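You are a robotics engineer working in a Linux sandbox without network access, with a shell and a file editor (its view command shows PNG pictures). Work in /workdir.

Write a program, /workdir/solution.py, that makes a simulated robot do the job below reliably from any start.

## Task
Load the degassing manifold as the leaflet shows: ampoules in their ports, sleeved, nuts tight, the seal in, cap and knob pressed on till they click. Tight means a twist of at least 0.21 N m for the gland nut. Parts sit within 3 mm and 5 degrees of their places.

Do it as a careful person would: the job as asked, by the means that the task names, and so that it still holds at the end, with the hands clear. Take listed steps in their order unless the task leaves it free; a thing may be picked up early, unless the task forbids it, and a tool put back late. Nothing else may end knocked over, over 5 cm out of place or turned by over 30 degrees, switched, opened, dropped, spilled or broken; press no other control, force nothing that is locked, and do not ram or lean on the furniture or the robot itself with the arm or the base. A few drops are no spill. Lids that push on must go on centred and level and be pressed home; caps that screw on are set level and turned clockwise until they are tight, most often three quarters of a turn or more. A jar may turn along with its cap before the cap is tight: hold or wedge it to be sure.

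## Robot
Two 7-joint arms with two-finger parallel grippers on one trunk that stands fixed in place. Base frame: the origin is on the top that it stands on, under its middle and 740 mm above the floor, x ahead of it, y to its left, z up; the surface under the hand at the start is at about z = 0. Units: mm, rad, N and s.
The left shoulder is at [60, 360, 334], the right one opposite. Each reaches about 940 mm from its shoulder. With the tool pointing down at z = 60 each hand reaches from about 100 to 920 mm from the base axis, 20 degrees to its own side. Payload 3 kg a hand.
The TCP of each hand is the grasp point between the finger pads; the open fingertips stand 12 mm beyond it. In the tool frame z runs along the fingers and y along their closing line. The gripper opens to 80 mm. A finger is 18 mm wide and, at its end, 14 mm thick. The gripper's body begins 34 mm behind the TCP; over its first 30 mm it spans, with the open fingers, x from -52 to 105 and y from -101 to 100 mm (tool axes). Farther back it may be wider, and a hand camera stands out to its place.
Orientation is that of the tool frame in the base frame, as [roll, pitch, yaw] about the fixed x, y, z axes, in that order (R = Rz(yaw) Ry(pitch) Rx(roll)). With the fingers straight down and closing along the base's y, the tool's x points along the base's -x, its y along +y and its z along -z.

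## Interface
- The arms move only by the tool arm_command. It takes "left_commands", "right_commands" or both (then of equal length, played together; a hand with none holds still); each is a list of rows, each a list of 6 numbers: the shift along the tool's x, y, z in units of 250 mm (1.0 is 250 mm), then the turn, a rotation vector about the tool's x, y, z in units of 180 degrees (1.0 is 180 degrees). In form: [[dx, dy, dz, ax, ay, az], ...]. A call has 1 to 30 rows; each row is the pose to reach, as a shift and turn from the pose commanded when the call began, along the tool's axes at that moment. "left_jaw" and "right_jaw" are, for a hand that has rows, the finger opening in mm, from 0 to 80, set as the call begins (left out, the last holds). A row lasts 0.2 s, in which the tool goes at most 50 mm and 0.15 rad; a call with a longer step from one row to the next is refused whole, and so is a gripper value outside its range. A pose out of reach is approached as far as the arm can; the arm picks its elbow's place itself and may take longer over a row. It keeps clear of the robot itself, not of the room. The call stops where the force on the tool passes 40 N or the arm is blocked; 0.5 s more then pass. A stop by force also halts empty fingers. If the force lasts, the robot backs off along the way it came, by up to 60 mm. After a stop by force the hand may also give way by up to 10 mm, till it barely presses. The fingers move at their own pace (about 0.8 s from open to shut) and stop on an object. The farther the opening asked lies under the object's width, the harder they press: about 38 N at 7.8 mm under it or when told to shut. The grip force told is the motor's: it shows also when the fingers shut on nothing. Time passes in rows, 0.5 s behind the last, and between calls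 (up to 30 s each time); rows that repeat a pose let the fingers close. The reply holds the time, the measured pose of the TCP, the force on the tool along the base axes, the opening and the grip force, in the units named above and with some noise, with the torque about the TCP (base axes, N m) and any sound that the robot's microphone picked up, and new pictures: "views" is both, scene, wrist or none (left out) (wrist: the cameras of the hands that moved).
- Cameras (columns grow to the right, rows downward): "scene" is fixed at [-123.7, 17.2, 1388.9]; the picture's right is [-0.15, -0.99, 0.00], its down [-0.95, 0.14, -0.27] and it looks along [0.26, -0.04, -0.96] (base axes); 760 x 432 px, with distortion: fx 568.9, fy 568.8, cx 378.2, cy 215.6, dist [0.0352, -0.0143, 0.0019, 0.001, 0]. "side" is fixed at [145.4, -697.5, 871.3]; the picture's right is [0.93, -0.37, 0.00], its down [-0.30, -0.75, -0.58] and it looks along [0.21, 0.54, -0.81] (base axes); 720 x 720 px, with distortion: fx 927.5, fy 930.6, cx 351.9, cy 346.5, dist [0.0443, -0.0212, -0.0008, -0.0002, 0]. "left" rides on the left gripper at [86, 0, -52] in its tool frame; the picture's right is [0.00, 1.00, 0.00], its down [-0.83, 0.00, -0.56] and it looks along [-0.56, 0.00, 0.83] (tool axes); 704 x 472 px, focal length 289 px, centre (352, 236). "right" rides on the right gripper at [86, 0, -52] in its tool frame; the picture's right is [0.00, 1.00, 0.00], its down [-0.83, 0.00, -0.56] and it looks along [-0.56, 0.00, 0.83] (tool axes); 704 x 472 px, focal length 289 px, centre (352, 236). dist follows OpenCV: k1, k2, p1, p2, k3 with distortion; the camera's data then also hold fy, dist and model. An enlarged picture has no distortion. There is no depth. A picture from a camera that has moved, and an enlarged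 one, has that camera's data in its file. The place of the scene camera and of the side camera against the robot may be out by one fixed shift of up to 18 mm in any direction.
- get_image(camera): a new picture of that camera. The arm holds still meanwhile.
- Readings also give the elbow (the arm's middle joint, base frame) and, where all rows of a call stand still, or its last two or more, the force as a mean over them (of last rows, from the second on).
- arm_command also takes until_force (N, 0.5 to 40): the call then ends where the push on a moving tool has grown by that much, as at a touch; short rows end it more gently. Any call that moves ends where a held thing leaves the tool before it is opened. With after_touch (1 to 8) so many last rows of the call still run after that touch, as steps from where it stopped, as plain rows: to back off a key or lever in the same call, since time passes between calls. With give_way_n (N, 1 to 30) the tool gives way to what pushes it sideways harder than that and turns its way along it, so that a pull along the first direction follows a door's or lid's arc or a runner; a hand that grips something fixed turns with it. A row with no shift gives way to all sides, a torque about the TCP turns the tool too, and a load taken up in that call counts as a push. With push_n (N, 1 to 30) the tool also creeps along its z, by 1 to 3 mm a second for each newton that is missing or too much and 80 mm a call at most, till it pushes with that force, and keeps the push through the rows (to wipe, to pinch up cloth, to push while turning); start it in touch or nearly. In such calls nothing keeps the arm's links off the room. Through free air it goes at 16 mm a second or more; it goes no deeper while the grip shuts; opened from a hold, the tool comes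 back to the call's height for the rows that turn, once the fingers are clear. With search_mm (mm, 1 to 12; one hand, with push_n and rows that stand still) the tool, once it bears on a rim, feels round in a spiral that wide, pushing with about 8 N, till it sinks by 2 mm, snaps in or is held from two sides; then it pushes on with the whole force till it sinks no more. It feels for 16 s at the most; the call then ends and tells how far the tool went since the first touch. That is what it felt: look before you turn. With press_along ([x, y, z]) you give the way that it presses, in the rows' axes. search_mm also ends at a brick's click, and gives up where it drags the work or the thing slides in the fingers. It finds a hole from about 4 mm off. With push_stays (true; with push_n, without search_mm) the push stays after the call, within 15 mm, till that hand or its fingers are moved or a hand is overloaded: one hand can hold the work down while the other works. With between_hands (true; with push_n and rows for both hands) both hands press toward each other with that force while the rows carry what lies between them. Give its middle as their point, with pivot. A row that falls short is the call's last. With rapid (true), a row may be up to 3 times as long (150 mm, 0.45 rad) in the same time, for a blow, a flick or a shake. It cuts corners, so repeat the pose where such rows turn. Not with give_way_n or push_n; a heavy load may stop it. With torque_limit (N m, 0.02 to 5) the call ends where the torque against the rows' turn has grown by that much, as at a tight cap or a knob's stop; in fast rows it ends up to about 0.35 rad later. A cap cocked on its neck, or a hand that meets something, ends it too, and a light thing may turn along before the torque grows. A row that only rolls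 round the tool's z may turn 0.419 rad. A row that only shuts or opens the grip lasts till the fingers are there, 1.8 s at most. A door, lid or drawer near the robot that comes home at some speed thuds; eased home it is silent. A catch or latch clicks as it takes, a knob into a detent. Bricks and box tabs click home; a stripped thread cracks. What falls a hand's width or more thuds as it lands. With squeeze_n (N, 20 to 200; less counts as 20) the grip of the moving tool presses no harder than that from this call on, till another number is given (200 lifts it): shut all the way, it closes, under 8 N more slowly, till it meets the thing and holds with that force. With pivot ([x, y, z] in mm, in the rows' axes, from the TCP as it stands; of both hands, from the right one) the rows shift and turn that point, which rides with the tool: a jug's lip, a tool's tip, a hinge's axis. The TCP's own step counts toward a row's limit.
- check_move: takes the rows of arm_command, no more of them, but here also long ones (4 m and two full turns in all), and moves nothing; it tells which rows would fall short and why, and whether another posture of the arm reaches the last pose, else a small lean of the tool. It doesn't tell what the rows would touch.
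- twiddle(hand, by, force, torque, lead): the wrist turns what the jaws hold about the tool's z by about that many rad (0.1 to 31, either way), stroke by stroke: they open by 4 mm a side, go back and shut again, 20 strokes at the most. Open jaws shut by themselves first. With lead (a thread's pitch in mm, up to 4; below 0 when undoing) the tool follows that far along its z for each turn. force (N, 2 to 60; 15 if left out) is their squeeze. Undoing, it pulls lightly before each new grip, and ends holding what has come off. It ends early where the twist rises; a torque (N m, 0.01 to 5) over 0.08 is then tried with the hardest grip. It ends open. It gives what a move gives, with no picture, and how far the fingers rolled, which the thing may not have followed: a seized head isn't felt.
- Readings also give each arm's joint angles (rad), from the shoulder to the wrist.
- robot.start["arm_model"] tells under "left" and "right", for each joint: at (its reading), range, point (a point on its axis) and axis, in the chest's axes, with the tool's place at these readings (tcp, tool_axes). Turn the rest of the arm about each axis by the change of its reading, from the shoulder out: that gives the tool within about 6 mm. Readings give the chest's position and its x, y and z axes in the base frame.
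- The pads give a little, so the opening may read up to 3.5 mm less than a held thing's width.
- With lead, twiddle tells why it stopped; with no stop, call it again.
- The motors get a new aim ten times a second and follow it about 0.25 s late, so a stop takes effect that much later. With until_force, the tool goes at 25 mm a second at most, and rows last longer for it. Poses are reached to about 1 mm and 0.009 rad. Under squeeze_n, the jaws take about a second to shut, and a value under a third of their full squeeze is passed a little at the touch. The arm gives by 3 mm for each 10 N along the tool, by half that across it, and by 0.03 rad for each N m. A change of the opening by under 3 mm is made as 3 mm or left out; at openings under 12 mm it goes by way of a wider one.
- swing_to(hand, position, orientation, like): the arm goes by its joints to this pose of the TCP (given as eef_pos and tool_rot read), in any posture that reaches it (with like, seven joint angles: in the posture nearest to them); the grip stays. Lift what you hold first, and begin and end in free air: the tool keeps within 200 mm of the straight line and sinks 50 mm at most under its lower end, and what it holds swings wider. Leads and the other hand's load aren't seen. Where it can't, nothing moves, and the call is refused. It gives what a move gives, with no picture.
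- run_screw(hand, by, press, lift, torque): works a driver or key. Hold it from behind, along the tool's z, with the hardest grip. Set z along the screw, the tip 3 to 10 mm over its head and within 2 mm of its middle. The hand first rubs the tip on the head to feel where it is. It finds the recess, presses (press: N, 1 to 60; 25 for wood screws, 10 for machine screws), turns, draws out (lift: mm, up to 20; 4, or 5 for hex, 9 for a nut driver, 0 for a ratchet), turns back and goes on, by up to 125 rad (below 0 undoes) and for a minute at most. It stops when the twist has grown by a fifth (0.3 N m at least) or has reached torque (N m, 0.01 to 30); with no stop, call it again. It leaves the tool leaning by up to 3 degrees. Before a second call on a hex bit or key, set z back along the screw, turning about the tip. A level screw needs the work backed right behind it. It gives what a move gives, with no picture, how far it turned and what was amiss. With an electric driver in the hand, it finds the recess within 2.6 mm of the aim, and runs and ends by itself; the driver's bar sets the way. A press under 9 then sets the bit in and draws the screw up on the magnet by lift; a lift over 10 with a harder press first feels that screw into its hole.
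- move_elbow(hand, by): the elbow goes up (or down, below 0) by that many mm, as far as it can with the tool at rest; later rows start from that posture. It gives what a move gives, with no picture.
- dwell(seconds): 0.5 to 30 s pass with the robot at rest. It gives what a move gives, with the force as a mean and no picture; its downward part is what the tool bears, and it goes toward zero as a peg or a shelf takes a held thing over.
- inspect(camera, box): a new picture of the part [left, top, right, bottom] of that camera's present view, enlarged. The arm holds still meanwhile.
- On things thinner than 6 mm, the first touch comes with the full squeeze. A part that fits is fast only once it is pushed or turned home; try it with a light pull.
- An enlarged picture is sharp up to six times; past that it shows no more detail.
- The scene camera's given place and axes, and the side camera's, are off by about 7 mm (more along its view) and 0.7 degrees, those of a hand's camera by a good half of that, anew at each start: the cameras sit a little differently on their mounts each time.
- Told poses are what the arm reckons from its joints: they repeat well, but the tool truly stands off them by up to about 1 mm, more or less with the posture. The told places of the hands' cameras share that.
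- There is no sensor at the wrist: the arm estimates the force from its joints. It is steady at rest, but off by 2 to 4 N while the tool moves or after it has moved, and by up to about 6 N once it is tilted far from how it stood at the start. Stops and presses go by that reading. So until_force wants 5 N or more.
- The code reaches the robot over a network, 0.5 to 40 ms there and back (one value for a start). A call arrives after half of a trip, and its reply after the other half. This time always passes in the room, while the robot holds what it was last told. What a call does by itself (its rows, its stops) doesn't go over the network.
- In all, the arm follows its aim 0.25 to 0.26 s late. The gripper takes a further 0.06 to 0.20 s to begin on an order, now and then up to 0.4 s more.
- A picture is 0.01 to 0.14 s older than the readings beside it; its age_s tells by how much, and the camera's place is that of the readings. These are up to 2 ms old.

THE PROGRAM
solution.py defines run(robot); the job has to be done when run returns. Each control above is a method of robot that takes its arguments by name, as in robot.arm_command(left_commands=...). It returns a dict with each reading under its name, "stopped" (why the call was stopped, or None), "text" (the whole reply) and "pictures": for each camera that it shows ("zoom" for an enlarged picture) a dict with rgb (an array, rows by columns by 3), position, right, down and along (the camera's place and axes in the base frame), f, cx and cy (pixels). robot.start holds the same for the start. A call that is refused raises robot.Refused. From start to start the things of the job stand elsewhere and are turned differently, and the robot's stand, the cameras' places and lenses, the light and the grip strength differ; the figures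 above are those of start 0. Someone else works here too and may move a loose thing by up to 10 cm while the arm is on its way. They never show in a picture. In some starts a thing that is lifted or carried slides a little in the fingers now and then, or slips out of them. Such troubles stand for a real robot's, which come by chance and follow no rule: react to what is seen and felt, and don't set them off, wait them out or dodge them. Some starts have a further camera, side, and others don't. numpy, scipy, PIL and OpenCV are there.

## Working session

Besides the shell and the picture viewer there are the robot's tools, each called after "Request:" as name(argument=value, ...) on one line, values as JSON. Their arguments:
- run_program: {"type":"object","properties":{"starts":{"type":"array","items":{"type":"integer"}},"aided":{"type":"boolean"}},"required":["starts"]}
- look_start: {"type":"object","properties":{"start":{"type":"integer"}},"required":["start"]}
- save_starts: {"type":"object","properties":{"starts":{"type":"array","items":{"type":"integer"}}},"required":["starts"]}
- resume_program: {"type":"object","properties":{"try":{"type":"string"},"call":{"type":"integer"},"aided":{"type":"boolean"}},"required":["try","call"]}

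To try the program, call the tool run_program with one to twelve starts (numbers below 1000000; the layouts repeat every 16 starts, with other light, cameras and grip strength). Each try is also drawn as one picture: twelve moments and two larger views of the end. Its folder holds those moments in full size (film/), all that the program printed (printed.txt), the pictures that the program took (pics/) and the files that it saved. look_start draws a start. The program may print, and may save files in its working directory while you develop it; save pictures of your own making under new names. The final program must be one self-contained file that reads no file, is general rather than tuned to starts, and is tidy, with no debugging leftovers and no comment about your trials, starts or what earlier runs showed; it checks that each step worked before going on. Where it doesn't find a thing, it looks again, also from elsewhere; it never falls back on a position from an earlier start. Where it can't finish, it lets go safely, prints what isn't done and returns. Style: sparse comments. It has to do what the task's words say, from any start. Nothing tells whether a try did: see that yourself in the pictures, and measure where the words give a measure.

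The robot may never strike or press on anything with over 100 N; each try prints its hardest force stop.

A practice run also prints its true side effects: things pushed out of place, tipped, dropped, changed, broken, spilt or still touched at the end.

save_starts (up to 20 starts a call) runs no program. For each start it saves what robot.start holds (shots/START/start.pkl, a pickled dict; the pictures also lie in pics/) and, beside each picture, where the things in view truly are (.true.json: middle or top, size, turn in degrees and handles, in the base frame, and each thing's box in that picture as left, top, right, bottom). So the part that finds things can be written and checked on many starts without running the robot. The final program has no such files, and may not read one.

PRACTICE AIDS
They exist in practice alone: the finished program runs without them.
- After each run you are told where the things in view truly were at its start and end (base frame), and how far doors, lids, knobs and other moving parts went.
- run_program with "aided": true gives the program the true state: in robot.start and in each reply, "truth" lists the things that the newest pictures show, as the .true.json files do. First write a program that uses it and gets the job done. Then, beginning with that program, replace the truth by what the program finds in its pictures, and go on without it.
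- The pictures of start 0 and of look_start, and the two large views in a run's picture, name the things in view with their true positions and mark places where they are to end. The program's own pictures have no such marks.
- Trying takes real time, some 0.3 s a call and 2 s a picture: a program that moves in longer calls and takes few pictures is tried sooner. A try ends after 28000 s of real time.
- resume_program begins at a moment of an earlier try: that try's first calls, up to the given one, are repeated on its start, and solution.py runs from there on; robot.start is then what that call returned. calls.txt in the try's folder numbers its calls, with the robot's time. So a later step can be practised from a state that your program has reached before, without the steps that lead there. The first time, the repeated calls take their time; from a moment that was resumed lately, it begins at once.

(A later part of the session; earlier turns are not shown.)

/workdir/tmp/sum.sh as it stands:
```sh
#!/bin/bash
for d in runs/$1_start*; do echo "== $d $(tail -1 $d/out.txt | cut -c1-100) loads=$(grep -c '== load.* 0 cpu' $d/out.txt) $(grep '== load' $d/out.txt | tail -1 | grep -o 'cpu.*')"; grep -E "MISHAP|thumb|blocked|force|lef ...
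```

Request:
run_program(starts=[264,280,296,268,284,290,298,256,259,260,261,262])

```text
start 264: the program ran to its end; ended at 721 s after 526 calls; force stops 1, the hardest at 40 N; side effects: none; picture: runs/055_start264/film.png
truly, at the start (base frame, mm): green banded ampoule middle [456.0, -21.0, 32.0], turned -90.0 degrees; seal sleeve middle [421.0, 93.0, 6.0], turned -155.0 degrees; red banded ampoule middle [456.0, 63.0, 32.0], turned -90.0 degrees; seal sleeve middle [154.0, 239.0, 6.0], turned 47.0 degrees; yellow banded ampoule middle [456.0, -63.0, 32.0], turned -90.0 degrees; seal sleeve middle [330.0, 325.0, 6.0], turned 149.0 degrees; blue banded ampoule middle [456.0, 21.0, 32.0], turned -90.0 degrees; seal sleeve middle [286.0, 387.0, 6.0], turned -23.0 degrees; port seal middle [170.0, 377.0, 6.0], turned -176.0 degrees; gland nut middle [492.0, -219.0, 12.0], turned -156.0 degrees; gland nut middle [181.0, -134.0, 12.0], turned -88.0 degrees; gland nut middle [168.0, -38.0, 12.0], turned -65.0 degrees; gland nut middle [307.0, -343.0, 12.0], turned 178.0 degrees; port cap middle [210.0, 93.0, 10.0], turned -147.0 degrees; vent knob middle [459.0, -300.0, 9.0], turned 172.0 degrees; manifold leaflet middle [613.0, 84.0, 133.0], turned -94.0 degrees
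truly, at the end (base frame, mm): green banded ampoule middle [337.0, 94.0, 70.0], turned -60.0 degrees; seal sleeve middle [336.0, -92.0, 60.0], turned 159.0 degrees; red banded ampoule middle [336.0, 33.0, 70.0], turned -61.0 degrees; seal sleeve middle [336.0, 32.0, 60.0], turned 78.0 degrees; yellow banded ampoule middle [336.0, -30.0, 70.0], turned -59.0 degrees; seal sleeve middle [337.0, 94.0, 60.0], turned 133.0 degrees; blue banded ampoule middle [336.0, -92.0, 70.0], turned -119.0 degrees; seal sleeve middle [336.0, -30.0, 60.0], turned -24.0 degrees; port seal middle [336.0, 157.0, 60.0], turned 103.0 degrees; gland nut middle [336.0, 94.0, 58.0], turned -146.0 degrees; gland nut middle [336.0, -30.0, 58.0], turned -57.0 degrees; gland nut middle [335.0, -92.0, 58.0], turned -35.0 degrees; gland nut middle [336.0, 32.0, 58.0], turned 147.0 degrees; port cap middle [336.0, 156.0, 59.0], turned -144.0 degrees; vent knob middle [335.0, -154.0, 63.0], turned 174.0 degrees

start 280: the program ran to its end; ended at 705 s after 523 calls; force stops 0; side effects: none; picture: runs/055_start280/film.png
truly, at the start (base frame, mm): green banded ampoule middle [456.0, -21.0, 32.0], turned -90.0 degrees; seal sleeve middle [421.0, 93.0, 6.0], turned -155.0 degrees; red banded ampoule middle [456.0, 63.0, 32.0], turned -90.0 degrees; seal sleeve middle [154.0, 239.0, 6.0], turned 47.0 degrees; yellow banded ampoule middle [456.0, -63.0, 32.0], turned -90.0 degrees; seal sleeve middle [330.0, 325.0, 6.0], turned 149.0 degrees; blue banded ampoule middle [456.0, 21.0, 32.0], turned -90.0 degrees; seal sleeve middle [286.0, 387.0, 6.0], turned -23.0 degrees; port seal middle [170.0, 377.0, 6.0], turned -176.0 degrees; gland nut middle [492.0, -219.0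, 12.0], turned -156.0 degrees; gland nut middle [181.0, -134.0, 12.0], turned -88.0 degrees; gland nut middle [168.0, -38.0, 12.0], turned -65.0 degrees; gland nut middle [307.0, -343.0, 12.0], turned 178.0 degrees; port cap middle [210.0, 93.0, 10.0], turned -147.0 degrees; vent knob middle [459.0, -300.0, 9.0], turned 172.0 degrees; manifold leaflet middle [613.0, 84.0, 133.0], turned -94.0 degrees
truly, at the end (base frame, mm): green banded ampoule middle [336.0, 93.0, 70.0], turned -60.0 degrees; seal sleeve middle [335.0, -93.0, 60.0], turned 174.0 degrees; red banded ampoule middle [336.0, 32.0, 70.0], turned -61.0 degrees; seal sleeve middle [336.0, 32.0, 60.0], turned 77.0 degrees; yellow banded ampoule middle [336.0, -30.0, 70.0], turned -60.0 degrees; seal sleeve middle [336.0, 94.0, 60.0], turned 133.0 degrees; blue banded ampoule middle [336.0, -93.0, 70.0], turned -120.0 degrees; seal sleeve middle [336.0, -31.0, 60.0], turned -24.0 degrees; port seal middle [336.0, 156.0, 60.0], turned -18.0 degrees; gland nut middle [336.0, 93.0, 58.0], turned -156.0 degrees; gland nut middle [335.0, -31.0, 58.0], turned -58.0 degrees; gland nut middle [335.0, -93.0, 58.0], turned -34.0 degrees; gland nut middle [336.0, 31.0, 58.0], turned 147.0 degrees; port cap middle [336.0, 155.0, 59.0], turned -177.0 degrees; vent knob middle [335.0, -155.0, 63.0], turned 172.0 degrees

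start 296: the program ran to its end; ended at 763 s after 534 calls; force stops 3, the hardest at 40 N; side effects: none; picture: runs/055_start296/film.png
truly, at the start (base frame, mm): green banded ampoule middle [456.0, -21.0, 32.0], turned -90.0 degrees; seal sleeve middle [421.0, 92.0, 6.0], turned -155.0 degrees; red banded ampoule middle [456.0, 63.0, 32.0], turned -90.0 degrees; seal sleeve middle [154.0, 239.0, 6.0], turned 47.0 degrees; yellow banded ampoule middle [456.0, -63.0, 32.0], turned -90.0 degrees; seal sleeve middle [330.0, 325.0, 6.0], turned 149.0 degrees; blue banded ampoule middle [456.0, 21.0, 32.0], turned -90.0 degrees; seal sleeve middle [286.0, 387.0, 6.0], turned -23.0 degrees; port seal middle [171.0, 377.0, 6.0], turned -176.0 degrees; gland nut middle [492.0, -220.0, 12.0], turned -156.0 degrees; gland nut middle [181.0, -134.0, 12.0], turned -88.0 degrees; gland nut middle [168.0, -38.0, 12.0], turned -65.0 degrees; gland nut middle [307.0, -343.0, 12.0], turned 178.0 degrees; port cap middle [210.0, 93.0, 10.0], turned -147.0 degrees; vent knob middle [459.0, -300.0, 9.0], turned 172.0 degrees; manifold leaflet middle [613.0, 84.0, 133.0], turned -94.0 degrees
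truly, at the end (base frame, mm): green banded ampoule middle [335.0, 95.0, 70.0], turned -61.0 degrees; seal sleeve middle [334.0, -30.0, 60.0], turned 159.0 degrees; red banded ampoule middle [335.0, 32.0, 70.0], turned -59.0 degrees; seal sleeve middle [335.0, 32.0, 60.0], turned 76.0 degrees; yellow banded ampoule middle [334.0, -30.0, 70.0], turned -65.0 degrees; blue banded ampoule middle [334.0, -92.0, 70.0], turned -120.0 degrees; seal sleeve middle [334.0, -91.0, 60.0], turned -25.0 degrees; port seal middle [336.0, 157.0, 60.0], turned -11.0 degrees; gland nut middle [335.0, 94.0, 58.0], turned -163.0 degrees; gland nut middle [334.0, -30.0, 58.0], turned -94.0 degrees; gland nut middle [333.0, -92.0, 58.0], turned -29.0 degrees; gland nut middle [334.0, 32.0, 58.0], turned 149.0 degrees; port cap middle [336.0, 156.0, 59.0], turned -177.0 degrees; vent knob middle [333.0, -154.0, 63.0], turned 172.0 degrees

start 268: the program ran to its end; ended at 780 s after 569 calls; force stops 0; side effects: none; picture: runs/055_start268/film.png
truly, at the start (base frame, mm): green banded ampoule middle [456.0, 179.0, 32.0], turned -90.0 degrees; seal sleeve middle [150.0, 242.0, 6.0], turned -133.0 degrees; red banded ampoule middle [456.0, 263.0, 32.0], turned -90.0 degrees; seal sleeve middle [300.0, 540.0, 6.0], turned -31.0 degrees; yellow banded ampoule middle [456.0, 137.0, 32.0], turned -90.0 degrees; seal sleeve middle [177.0, 307.0, 6.0], turned -56.0 degrees; blue banded ampoule middle [456.0, 221.0, 32.0], turned -90.0 degrees; seal sleeve middle [415.0, 493.0, 6.0], turned -49.0 degrees; port seal middle [449.0, 335.0, 6.0], turned 9.0 degrees; gland nut middle [195.0, -224.0, 12.0], turned 154.0 degrees; gland nut middle [466.0, -66.0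, 12.0], turned -5.0 degrees; gland nut middle [147.0, 17.0, 12.0], turned -73.0 degrees; gland nut middle [365.0, -53.0, 12.0], turned 113.0 degrees; port cap middle [240.0, 489.0, 10.0], turned -25.0 degrees; vent knob middle [147.0, 132.0, 9.0], turned -9.0 degrees; manifold leaflet middle [605.0, 146.0, 133.0], turned -88.0 degrees
truly, at the end (base frame, mm): green banded ampoule middle [336.0, 292.0, 70.0], turned -60.0 degrees; seal sleeve middle [336.0, 292.0, 60.0], turned -74.0 degrees; red banded ampoule middle [335.0, 230.0, 70.0], turned -60.0 degrees; seal sleeve middle [335.0, 169.0, 60.0], turned -70.0 degrees; yellow banded ampoule middle [335.0, 169.0, 70.0], turned -75.0 degrees; seal sleeve middle [335.0, 230.0, 60.0], turned -43.0 degrees; blue banded ampoule middle [335.0, 107.0, 70.0], turned -46.0 degrees; seal sleeve middle [335.0, 107.0, 60.0], turned -110.0 degrees; port seal middle [337.0, 354.0, 60.0], turned -6.0 degrees; gland nut middle [335.0, 106.0, 58.0], turned 171.0 degrees; gland nut middle [336.0, 292.0, 58.0], turned 47.0 degrees; gland nut middle [335.0, 168.0, 58.0], turned -87.0 degrees; gland nut middle [336.0, 230.0, 58.0], turned 149.0 degrees; port cap middle [336.0, 354.0, 59.0], turned 178.0 degrees; vent knob middle [335.0, 44.0, 63.0], turned -24.0 degrees

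start 284: the program ran to its end; ended at 817 s after 598 calls; force stops 4, the hardest at 40 N; side effects: none; picture: runs/055_start284/film.png
truly, at the start (base frame, mm): green banded ampoule middle [456.0, 179.0, 32.0], turned -90.0 degrees; seal sleeve middle [150.0, 242.0, 6.0], turned -133.0 degrees; red banded ampoule middle [456.0, 263.0, 32.0], turned -90.0 degrees; seal sleeve middle [300.0, 540.0, 6.0], turned -31.0 degrees; yellow banded ampoule middle [456.0, 137.0, 32.0], turned -90.0 degrees; seal sleeve middle [177.0, 307.0, 6.0], turned -56.0 degrees; blue banded ampoule middle [456.0, 221.0, 32.0], turned -90.0 degrees; seal sleeve middle [415.0, 493.0, 6.0], turned -49.0 degrees; port seal middle [449.0, 335.0, 6.0], turned 9.0 degrees; gland nut middle [195.0, -224.0, 12.0], turned 154.0 degrees; gland nut middle [466.0, -66.0, 12.0], turned -5.0 degrees; gland nut middle [147.0, 17.0, 12.0], turned -73.0 degrees; gland nut middle [365.0, -53.0, 12.0], turned 113.0 degrees; port cap middle [240.0, 489.0, 10.0], turned -25.0 degrees; vent knob middle [147.0, 132.0, 9.0], turned -9.0 degrees; manifold leaflet middle [605.0, 146.0, 133.0], turned -88.0 degrees
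truly, at the end (base frame, mm): green banded ampoule middle [335.0, 293.0, 70.0], turned -60.0 degrees; seal sleeve middle [336.0, 232.0, 60.0], turned -46.0 degrees; red banded ampoule middle [335.0, 232.0, 70.0], turned -60.0 degrees; seal sleeve middle [334.0, 170.0, 60.0], turned -175.0 degrees; yellow banded ampoule middle [334.0, 170.0, 70.0], turned -75.0 degrees; seal sleeve middle [336.0, 293.0, 60.0], turned -27.0 degrees; blue banded ampoule middle [334.0, 108.0, 70.0], turned -46.0 degrees; seal sleeve middle [334.0, 108.0, 60.0], turned -110.0 degrees; port seal middle [337.0, 356.0, 60.0], turned -6.0 degrees; gland nut middle [334.0, 169.0, 58.0], turned -149.0 degrees; gland nut middle [335.0, 293.0, 58.0], turned 50.0 degrees; gland nut middle [335.0, 231.0, 58.0], turned -97.0 degrees; gland nut middle [334.0, 107.0, 58.0], turned -111.0 degrees; port cap middle [336.0, 355.0, 59.0], turned -137.0 degrees; vent knob middle [333.0, 45.0, 63.0], turned -24.0 degrees

start 290: the program ran to its end; ended at 1127 s after 574 calls; force stops 0; side effects: none; picture: runs/055_start290/film.png
truly, at the start (base frame, mm): green banded ampoule middle [356.0, 129.0, 32.0], turned -90.0 degrees; seal sleeve middle [361.0, 470.0, 6.0], turned 78.0 degrees; red banded ampoule middle [356.0, 213.0, 32.0], turned -90.0 degrees; seal sleeve middle [135.0, 233.0, 6.0], turned 130.0 degrees; yellow banded ampoule middle [356.0, 87.0, 32.0], turned -90.0 degrees; seal sleeve middle [54.0, 490.0, 6.0], turned -129.0 degrees; blue banded ampoule middle [356.0, 171.0, 32.0], turned -90.0 degrees; seal sleeve middle [57.0, 231.0, 6.0], turned 71.0 degrees; port seal middle [152.0, 437.0, 6.0], turned 121.0 degrees; gland nut middle [450.0, -29.0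, 12.0], turned -126.0 degrees; gland nut middle [80.0, 35.0, 12.0], turned 97.0 degrees; gland nut middle [372.0, -188.0, 12.0], turned -119.0 degrees; gland nut middle [199.0, -109.0, 12.0], turned -2.0 degrees; port cap middle [230.0, 418.0, 10.0], turned -135.0 degrees; vent knob middle [59.0, 98.0, 9.0], turned 68.0 degrees; manifold leaflet middle [493.0, 247.0, 133.0], turned -91.0 degrees
truly, at the end (base frame, mm): green banded ampoule middle [356.0, 129.0, 32.0], turned -90.0 degrees; seal sleeve middle [361.0, 470.0, 6.0], turned 78.0 degrees; red banded ampoule middle [356.0, 213.0, 32.0], turned -90.0 degrees; seal sleeve middle [135.0, 233.0, 6.0], turned 130.0 degrees; yellow banded ampoule middle [356.0, 87.0, 32.0], turned -90.0 degrees; seal sleeve middle [54.0, 490.0, 6.0], turned -129.0 degrees; blue banded ampoule middle [356.0, 171.0, 32.0], turned -90.0 degrees; seal sleeve middle [57.0, 231.0, 6.0], turned 71.0 degrees; port seal middle [152.0, 437.0, 6.0], turned 121.0 degrees; gland nut middle [450.0, -29.0, 12.0], turned -126.0 degrees; gland nut middle [80.0, 35.0, 12.0], turned 97.0 degrees; gland nut middle [372.0, -188.0, 12.0], turned -119.0 degrees; gland nut middle [199.0, -109.0, 12.0], turned -2.0 degrees; port cap middle [230.0, 418.0, 10.0], turned -135.0 degrees; vent knob middle [59.0, 98.0, 9.0], turned 68.0 degrees
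Not done: green ampoule, red ampoule, yellow ampoule, blue ampoule, white sleeve, white sleeve, white sleeve, white sleeve, brass nut, brass nut, brass nut, brass nut, brown seal, blue cap, orange knob (it cannot find the ampoule or the nut)

start 298: the program ran to its end; ended at 1014 s after 720 calls; force stops 0; side effects: none; picture: runs/055_start298/film.png
truly, at the start (base frame, mm): green banded ampoule middle [356.0, 179.0, 32.0], turned -90.0 degrees; seal sleeve middle [97.0, 222.0, 6.0], turned 103.0 degrees; red banded ampoule middle [356.0, 263.0, 32.0], turned -90.0 degrees; seal sleeve middle [357.0, 529.0, 6.0], turned 45.0 degrees; yellow banded ampoule middle [356.0, 137.0, 32.0], turned -90.0 degrees; seal sleeve middle [410.0, 415.0, 6.0], turned -24.0 degrees; blue banded ampoule middle [356.0, 221.0, 32.0], turned -90.0 degrees; seal sleeve middle [129.0, 264.0, 6.0], turned -39.0 degrees; port seal middle [153.0, 465.0, 6.0], turned -37.0 degrees; gland nut middle [33.0, -153.0, 12.0], turned -130.0 degrees; gland nut middle [346.0, -84.0, 12.0], turned -67.0 degrees; gland nut middle [186.0, -193.0, 12.0], turned -111.0 degrees; gland nut middle [233.0, -100.0, 12.0], turned 61.0 degrees; port cap middle [419.0, 561.0, 10.0], turned -22.0 degrees; vent knob middle [127.0, 139.0, 9.0], turned -38.0 degrees; manifold leaflet middle [517.0, 115.0, 133.0], turned -94.0 degrees
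truly, at the end (base frame, mm): green banded ampoule middle [236.0, 292.0, 70.0], turned -75.0 degrees; seal sleeve middle [236.0, 230.0, 60.0], turned -175.0 degrees; red banded ampoule middle [236.0, 230.0, 70.0], turned -75.0 degrees; seal sleeve middle [235.0, 168.0, 60.0], turned 1.0 degrees; yellow banded ampoule middle [236.0, 168.0, 70.0], turned -90.0 degrees; seal sleeve middle [235.0, 106.0, 60.0], turned -31.0 degrees; blue banded ampoule middle [235.0, 106.0, 70.0], turned -90.0 degrees; gland nut middle [236.0, 230.0, 58.0], turned 157.0 degrees; gland nut middle [236.0, 292.0, 58.0], turned 23.0 degrees; gland nut middle [235.0, 168.0, 58.0], turned -21.0 degrees; gland nut middle [235.0, 106.0, 58.0], turned 41.0 degrees; port cap middle [236.0, 354.0, 59.0], turned 55.0 degrees; vent knob middle [235.0, 44.0, 63.0], turned -53.0 degrees

start 256: the program ran to its end; ended at 741 s after 551 calls; force stops 1, the hardest at 40 N; side effects: none; picture: runs/055_start256/film.png
truly, at the start (base frame, mm): green banded ampoule middle [406.0, -71.0, 32.0], turned -90.0 degrees; seal sleeve middle [399.0, 142.0, 6.0], turned 104.0 degrees; red banded ampoule middle [406.0, 13.0, 32.0], turned -90.0 degrees; seal sleeve middle [222.0, 292.0, 6.0], turned -76.0 degrees; yellow banded ampoule middle [406.0, -113.0, 32.0], turned -90.0 degrees; seal sleeve middle [135.0, 35.0, 6.0], turned 139.0 degrees; blue banded ampoule middle [406.0, -29.0, 32.0], turned -90.0 degrees; seal sleeve middle [189.0, 58.0, 6.0], turned -50.0 degrees; port seal middle [415.0, 210.0, 6.0], turned 34.0 degrees; gland nut middle [428.0, -276.0, 12.0], turned -55.0 degrees; gland nut middle [392.0, -481.0, 12.0], turned 8.0 degrees; gland nut middle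 [217.0, -303.0, 12.0], turned -93.0 degrees; gland nut middle [396.0, -214.0, 12.0], turned -5.0 degrees; port cap middle [536.0, 238.0, 10.0], turned -112.0 degrees; vent knob middle [187.0, -143.0, 9.0], turned 158.0 degrees; manifold leaflet middle [570.0, -43.0, 133.0], turned -91.0 degrees
truly, at the end (base frame, mm): green banded ampoule middle [285.0, 44.0, 70.0], turned -120.0 degrees; seal sleeve middle [286.0, 44.0, 60.0], turned 73.0 degrees; red banded ampoule middle [285.0, -18.0, 70.0], turned -120.0 degrees; seal sleeve middle [285.0, -18.0, 60.0], turned -78.0 degrees; yellow banded ampoule middle [285.0, -79.0, 70.0], turned -120.0 degrees; seal sleeve middle [284.0, -141.0, 60.0], turned 153.0 degrees; blue banded ampoule middle [284.0, -142.0, 70.0], turned -120.0 degrees; seal sleeve middle [285.0, -79.0, 60.0], turned -66.0 degrees; port seal middle [286.0, 106.0, 60.0], turned 34.0 degrees; gland nut middle [285.0, -17.0, 58.0], turned -16.0 degrees; gland nut middle [284.0, -141.0, 58.0], turned 61.0 degrees; gland nut middle [285.0, -79.0, 58.0], turned -92.0 degrees; gland nut middle [285.0, 45.0, 58.0], turned -18.0 degrees; port cap middle [286.0, 107.0, 59.0], turned -98.0 degrees; vent knob middle [284.0, -203.0, 63.0], turned 128.0 degrees

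start 259: the program ran to its end; ended at 945 s after 637 calls; force stops 1, the hardest at 40 N; side effects: none; picture: runs/055_start259/film.png
truly, at the start (base frame, mm): green banded ampoule middle [456.0, -21.0, 32.0], turned -90.0 degrees; seal sleeve middle [253.0, 252.0, 6.0], turned 124.0 degrees; red banded ampoule middle [456.0, 63.0, 32.0], turned -90.0 degrees; seal sleeve middle [523.0, 264.0, 6.0], turned -138.0 degrees; yellow banded ampoule middle [456.0, -63.0, 32.0], turned -90.0 degrees; seal sleeve middle [171.0, -35.0, 6.0], turned 100.0 degrees; blue banded ampoule middle [456.0, 21.0, 32.0], turned -90.0 degrees; seal sleeve middle [234.0, 387.0, 6.0], turned 77.0 degrees; port seal middle [344.0, 289.0, 6.0], turned -172.0 degrees; gland nut middle [191.0, -155.0, 12.0], turned -37.0 degrees; gland nut middle [429.0, -193.0, 12.0], turned 25.0 degrees; gland nut middle [246.0, -322.0, 12.0], turned -71.0 degrees; gland nut middle [455.0, -253.0, 12.0], turned -22.0 degrees; port cap middle [494.0, -110.0, 10.0], turned 153.0 degrees; vent knob middle [348.0, -332.0, 9.0], turned -160.0 degrees; manifold leaflet middle [630.0, 0.0, 133.0], turned -90.0 degrees
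truly, at the end (base frame, mm): green banded ampoule middle [336.0, 93.0, 70.0], turned -90.0 degrees; seal sleeve middle [337.0, 94.0, 60.0], turned 123.0 degrees; red banded ampoule middle [336.0, 32.0, 70.0], turned -105.0 degrees; seal sleeve middle [336.0, 32.0, 60.0], turned -93.0 degrees; yellow banded ampoule middle [336.0, -30.0, 70.0], turned -90.0 degrees; seal sleeve middle [336.0, -92.0, 60.0], turned 129.0 degrees; blue banded ampoule middle [336.0, -92.0, 70.0], turned -105.0 degrees; seal sleeve middle [336.0, -30.0, 60.0], turned 114.0 degrees; port seal middle [336.0, 155.0, 60.0], turned -172.0 degrees; gland nut middle [336.0, -92.0, 58.0], turned -36.0 degrees; gland nut middle [336.0, 32.0, 58.0], turned 41.0 degrees; gland nut middle [336.0, -30.0, 58.0], turned 73.0 degrees; gland nut middle [336.0, 94.0, 58.0], turned -66.0 degrees; port cap middle [336.0, 156.0, 59.0], turned -147.0 degrees; vent knob middle [336.0, -154.0, 63.0], turned -144.0 degrees

start 260: the program ran to its end; ended at 1213 s after 766 calls; force stops 0; side effects: none; picture: runs/055_start260/film.png
truly, at the start (base frame, mm): green banded ampoule middle [456.0, -21.0, 32.0], turned -90.0 degrees; seal sleeve middle [205.0, -4.0, 6.0], turned -144.0 degrees; red banded ampoule middle [456.0, 63.0, 32.0], turned -90.0 degrees; seal sleeve middle [449.0, 374.0, 6.0], turned -94.0 degrees; yellow banded ampoule middle [456.0, -63.0, 32.0], turned -90.0 degrees; seal sleeve middle [370.0, 381.0, 6.0], turned -37.0 degrees; blue banded ampoule middle [456.0, 21.0, 32.0], turned -90.0 degrees; seal sleeve middle [256.0, 311.0, 6.0], turned 21.0 degrees; port seal middle [289.0, 387.0, 6.0], turned 9.0 degrees; gland nut middle [421.0, -278.0,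 12.0], turned 176.0 degrees; gland nut middle [496.0, -90.0, 12.0], turned 94.0 degrees; gland nut middle [284.0, -298.0, 12.0], turned -179.0 degrees; gland nut middle [303.0, -429.0, 12.0], turned -165.0 degrees; port cap middle [150.0, 85.0, 10.0], turned 163.0 degrees; vent knob middle [213.0, -303.0, 9.0], turned 145.0 degrees; manifold leaflet middle [630.0, 0.0, 133.0], turned -90.0 degrees
truly, at the end (base frame, mm): green banded ampoule middle [336.0, 94.0, 70.0], turned -75.0 degrees; seal sleeve middle [336.0, -30.0, 60.0], turned -145.0 degrees; red banded ampoule middle [336.0, 32.0, 70.0], turned -129.0 degrees; seal sleeve middle [336.0, -92.0, 60.0], turned -155.0 degrees; yellow banded ampoule middle [336.0, -30.0, 70.0], turned -90.0 degrees; seal sleeve middle [336.0, 33.0, 60.0], turned -49.0 degrees; blue banded ampoule middle [336.0, -92.0, 70.0], turned -105.0 degrees; seal sleeve middle [336.0, 94.0, 60.0], turned 4.0 degrees; port seal middle [336.0, 156.0, 60.0], turned -21.0 degrees; gland nut middle [336.0, 94.0, 58.0], turned 130.0 degrees; gland nut middle [335.0, -92.0, 58.0], turned 35.0 degrees; gland nut middle [336.0, 32.0, 58.0], turned 115.0 degrees; gland nut middle [335.0, -30.0, 58.0], turned 122.0 degrees; port cap middle [336.0, 156.0, 59.0], turned 111.0 degrees; vent knob middle [335.0, -154.0, 63.0], turned -110.0 degrees

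start 261: the program ran to its end; ended at 712 s after 519 calls; force stops 1, the hardest at 40 N; side effects: none; picture: runs/055_start261/film.png
truly, at the start (base frame, mm): green banded ampoule middle [456.0, 129.0, 32.0], turned -90.0 degrees; seal sleeve middle [168.0, 158.0, 6.0], turned 159.0 degrees; red banded ampoule middle [456.0, 213.0, 32.0], turned -90.0 degrees; seal sleeve middle [429.0, 483.0, 6.0], turned 5.0 degrees; yellow banded ampoule middle [456.0, 87.0, 32.0], turned -90.0 degrees; seal sleeve middle [238.0, 261.0, 6.0], turned 138.0 degrees; blue banded ampoule middle [456.0, 171.0, 32.0], turned -90.0 degrees; seal sleeve middle [483.0, 321.0, 6.0], turned 20.0 degrees; port seal middle [216.0, 481.0, 6.0], turned -79.0 degrees; gland nut middle [466.0, -8.0, 12.0], turned 133.0 degrees; gland nut middle [310.0, -139.0, 12.0], turned -97.0 degrees; gland nut middle [410.0, -173.0, 12.0], turned 136.0 degrees; gland nut middle [209.0, -150.0, 12.0], turned 176.0 degrees; port cap middle [431.0, 372.0, 10.0], turned 78.0 degrees; vent knob middle [501.0, -100.0, 9.0], turned 72.0 degrees; ring binder middle [591.0, 750.0, 159.0], turned -90.0 degrees
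truly, at the end (base frame, mm): green banded ampoule middle [335.0, 243.0, 70.0], turned -75.0 degrees; seal sleeve middle [335.0, 181.0, 60.0], turned 158.0 degrees; red banded ampoule middle [336.0, 181.0, 70.0], turned -90.0 degrees; seal sleeve middle [335.0, 57.0, 60.0], turned -86.0 degrees; yellow banded ampoule middle [336.0, 119.0, 70.0], turned -75.0 degrees; seal sleeve middle [335.0, 243.0, 60.0], turned 123.0 degrees; blue banded ampoule middle [336.0, 57.0, 70.0], turned -90.0 degrees; seal sleeve middle [335.0, 119.0, 60.0], turned -26.0 degrees; port seal middle [335.0, 305.0, 60.0], turned -102.0 degrees; gland nut middle [335.0, 243.0, 58.0], turned 165.0 degrees; gland nut middle [335.0, 119.0, 58.0], turned -65.0 degrees; gland nut middle [335.0, 181.0, 58.0], turned -170.0 degrees; gland nut middle [335.0, 57.0, 58.0], turned -169.0 degrees; port cap middle [336.0, 305.0, 59.0], turned -5.0 degrees; vent knob middle [335.0, -5.0, 63.0], turned 116.0 degrees

start 262: the program ran to its end; ended at 708 s after 537 calls; force stops 0; side effects: none; picture: runs/055_start262/film.png
truly, at the start (base frame, mm): green banded ampoule middle [456.0, -121.0, 32.0], turned -90.0 degrees; seal sleeve middle [490.0, -86.0, 6.0], turned 106.0 degrees; red banded ampoule middle [456.0, -37.0, 32.0], turned -90.0 degrees; seal sleeve middle [270.0, 261.0, 6.0], turned -17.0 degrees; yellow banded ampoule middle [456.0, -163.0, 32.0], turned -90.0 degrees; seal sleeve middle [495.0, -7.0, 6.0], turned 60.0 degrees; blue banded ampoule middle [456.0, -79.0, 32.0], turned -90.0 degrees; seal sleeve middle [195.0, -53.0, 6.0], turned 100.0 degrees; port seal middle [468.0, 73.0, 6.0], turned -46.0 degrees; gland nut middle [241.0, -114.0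, 12.0], turned 65.0 degrees; gland nut middle [482.0, -324.0, 12.0], turned -4.0 degrees; gland nut middle [421.0, -200.0, 12.0], turned -90.0 degrees; gland nut middle [181.0, -231.0, 12.0], turned -79.0 degrees; port cap middle [463.0, 293.0, 10.0], turned 83.0 degrees; vent knob middle [219.0, -419.0, 9.0], turned 125.0 degrees; manifold leaflet middle [630.0, -112.0, 133.0], turned -90.0 degrees
truly, at the end (base frame, mm): green banded ampoule middle [336.0, -7.0, 70.0], turned -60.0 degrees; seal sleeve middle [335.0, -193.0, 60.0], turned 61.0 degrees; red banded ampoule middle [336.0, -69.0, 70.0], turned -90.0 degrees; seal sleeve middle [335.0, -6.0, 60.0], turned -32.0 degrees; yellow banded ampoule middle [336.0, -131.0, 70.0], turned -90.0 degrees; seal sleeve middle [336.0, -69.0, 60.0], turned 15.0 degrees; blue banded ampoule middle [335.0, -193.0, 70.0], turned -105.0 degrees; seal sleeve middle [336.0, -131.0, 60.0], turned 129.0 degrees; port seal middle [336.0, 56.0, 60.0], turned -61.0 degrees; gland nut middle [335.0, -130.0, 58.0], turned 50.0 degrees; gland nut middle [335.0, -192.0, 58.0], turned -17.0 degrees; gland nut middle [336.0, -68.0, 58.0], turned -82.0 degrees; gland nut middle [336.0, -6.0, 58.0], turned -75.0 degrees; port cap middle [336.0, 56.0, 59.0], turned 82.0 degrees; vent knob middle [335.0, -254.0, 63.0], turned -169.0 degrees
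```

```bash
cd /workdir; bash tmp/sum.sh 055 | grep -v "stopped in row" | cut -c1-200; grep -v "  swing" runs/055_start290/out.txt | head -24 | cut -c1-1500; ls runs/055_start290/pics | head -30
```

```text
== runs/055_start256 END loads=15 cpu 45.8
== runs/055_start259 END loads=15 cpu 511.9
462 704.3 MISHAP load 0 the nut has been moved
== runs/055_start260 END loads=15 cpu 203.7
72 115.2 swing_to ['stopped (left hand): the held thing left the tool; the commanded pose ']
73 116.7 MISHAP clear_corners 0 the part slipped out of the fingers
82 155.1 MISHAP clear_corners 1 the knob has been moved
88 166.5 MISHAP clear_corners 2 the knob has been moved
94 177.8 MISHAP clear_corners 3 the knob has been moved
103 195.4 MISHAP clear_corners 4 the knob has been moved
109 207.6 MISHAP clear_corners 5 the knob has been moved
115 220.9 MISHAP clear_corners 6 the knob has been moved
121 234.3 MISHAP clear_corners 7 the knob has been moved
205 410.8 MISHAP clear_corners 8 the knob has been moved
214 427.9 MISHAP clear_corners 9 the knob has been moved
225 450.0 MISHAP clear_corners 10 the knob has been moved
231 464.1 MISHAP clear_corners 11 the knob has been moved
243 493.5 MISHAP clear_corners 12 the knob has been moved
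256 519.6 MISHAP clear_corners 13 the knob has been moved
266 540.5 MISHAP clear_corners 14 the knob has been moved
521 882.7 MISHAP load 0 the nut sits askew in the fingers
528 891.4 MISHAP load 1 the nut did not go home
== runs/055_start261 END loads=15 cpu 39.6
== runs/055_start262 END loads=15 cpu 34.1
490 631.9 swing_to ['stopped (left hand): the held thing left the tool; the commanded pose ']
491 633.4 MISHAP load 0 the part slipped out of the fingers
== runs/055_start264 END loads=15 cpu 40.5
486 666.2 MISHAP load 0 the cap has been moved
== runs/055_start268 END loads=15 cpu 58.4
== runs/055_start280 END loads=15 cpu 39.0
== runs/055_start284 END loads=15 cpu 64.9
329 453.6 swing_to ['stopped (right hand): the held thing left the tool; the commanded pose']
330 455.2 MISHAP load 0 the part slipped out of the fingers
== runs/055_start290 END loads=0 
Not done: green ampoule, red ampoule, yellow ampoule, blue ampoule, white sleeve, white sleeve, white sleeve, white sleeve, brass nut, brass nut, brass nut, brass nut, brown seal, blue cap, orange kno
== runs/055_start296 END loads=15 cpu 45.0
57 85.9 MISHAP clear_corners 0 the seal is out of reach
491 705.2 MISHAP load 0 the left arm was held up
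== runs/055_start298 END loads=15 cpu 100.2
21 23.0 MISHAP calibrate 0 there is no place to look from
74 113.9 MISHAP clear_corners 0 the right arm cannot get there
285 421.3 MISHAP load 0 the sleeve is out of reach
34 40.1 gaze [-11.51 135.42  12.  ] 280 [('ampoule', 'yellow')]
38 49.9 gaze [   5.29 -113.98   12.  ] 280 [('ampoule', 'yellow')]
43 63.0 gaze [550.   -49.86  12.  ] 280 [('ampoule', 'yellow'), ('nut', 'brass')]
47 69.0 gaze [-10.53 520.14  12.  ] 280 [('ampoule', 'yellow'), ('nut', 'brass')]
52 78.7 gaze [517.62 525.38  12.  ] 280 [('ampoule', 'yellow'), ('nut', 'brass')]
56 85.3 gaze [ 481.03 -311.93   12.  ] 280 [('ampoule', 'yellow'), ('nut', 'brass')]
62 93.3 gaze [ 231.05 -394.07   12.  ] 280 [('ampoule', 'yellow'), ('nut', 'brass')]
68 104.0 gaze [308.33 696.81  12.  ] 280 [('ampoule', 'yellow'), ('nut', 'brass')]
74 116.2 gaze [-110.   -349.86   12.  ] 280 [('ampoule', 'yellow'), ('nut', 'brass')]
74 116.2 gaze [466.67 690.14  12.  ] 280 [('ampoule', 'yellow'), ('nut', 'brass')]
79 129.4 gaze [ 10.   710.14  12.  ] 280 [('ampoule', 'yellow'), ('nut', 'brass')]
83 135.5 gaze [-110.   -409.86   12.  ] 280 [('ampoule', 'yellow'), ('nut', 'brass')]
86 REFUSED swing_to {'position': array([  90.41, -368.06,  634.68]), 'like': array([-1.29, -1.18, -0.  ,  2.  ,  0.14,  2.49,  0.44])} it found no way there; nothing moved
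91 150.8 survey [236.43 150.14   0.  ] [355.58 150.47   0.01] [396.96 248.11  -0.01] [array([ 1.87, -2.45,  0.76, -0.  ,  0.  ,  0.  ]), array([-1.77,  2.86, -1.87,  0.01, -0.  , -0.  ])] [<green ampoule [350.   83.4   0. ] [0. 0. 1.]>, <green ampoule [356.9 129.5   0. ] [0. 0. 1.]>, <blue ampoule [356.7 171.7   0. ] [0. 0. 1.]>, <red ampoule [356.1 213.4   0. ] [0. 0. 1.]>, <white sleeve [134.4 232.    0. ] [0. 0. 1.]>, <white sleeve [359.5 470.5   0. ] [0. 0. 1.]>, <orange knob [59.  97.9  0. ] [0. 0. 1.]>, <white sleeve [ 56.8 231.6   0. ] [0. 0. 1.]>, <brass nut [ 372.4 -187.7    0. ] [0. 0. 1.]>, <brass nut [450.  -28.7   0. ] [0. 0. 1.]>, <brass nut [ 198.3 -110.3    0. ] [0. 0. 1.]>, <white sleeve [ 54.5 488.9   0. ] [0. 0. 1.]>, <brown seal [152.6 437.    0. ] [0. 0. 1.]>, <blue cap [230.6 418.4   0. ] [0. 0. 1.]>] missing [('ampoule', 'yellow'), ('nut', 'brass')]
91 150.8 gaze [247.14 150.14  12.  ] 280 [('ampoule', 'yellow'), ('nut', 'brass')]
92 REFUSED swing_to {'position': array([  15.91, -375.64,  563.61]), 'like': array([-2.2 , -1.23, -0.15,  2.25,  0.04,  2.41,  0.48])} it found no way there; nothing moved
99 166.3 gaze [133.75   4.83  12.  ] 280 [('ampoule', 'yellow'), ('nut', 'brass')]
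102 169.6 gaze [270.   -19.86  12.  ] 280 [('ampoule', 'yellow')]
105 172.3 gaze [247.5  402.14  12.  ] 280 [('ampoule', 'yellow')]
108 176.5 gaze [-90.   280.14  12.  ] 280 [('ampoule', 'yellow')]
114 188.5 gaze [  83.06 -160.97   12.  ] 280 [('ampoule', 'yellow')]
118 198.2 gaze [ 90.   512.81  12.  ] 280 [('ampoule', 'yellow'), ('knob', 'orange')]
122 205.3 gaze [-107.14  -15.57   12.  ] 280 [('ampoule', 'yellow'), ('knob', 'orange')]
128 219.2 gaze [ 385.79 -256.88   12.  ] 280 [('ampoule', 'yellow'), ('knob', 'orange')]
000_left.json
000_left.png
000_right.json
000_right.png
000_scene.json
000_scene.png
000_side.json
000_side.png
005_left.json
005_left.png
010_right.json
010_right.png
015_right.json
015_right.png
018_right.json
018_right.png
020_right.json
020_right.png
024_zoom.json
024_zoom.png
025_zoom.json
025_zoom.png
031_left.json
031_left.png
033_left.json
033_left.png
036_left.json
036_left.png
040_zoom.json
040_zoom.png
```

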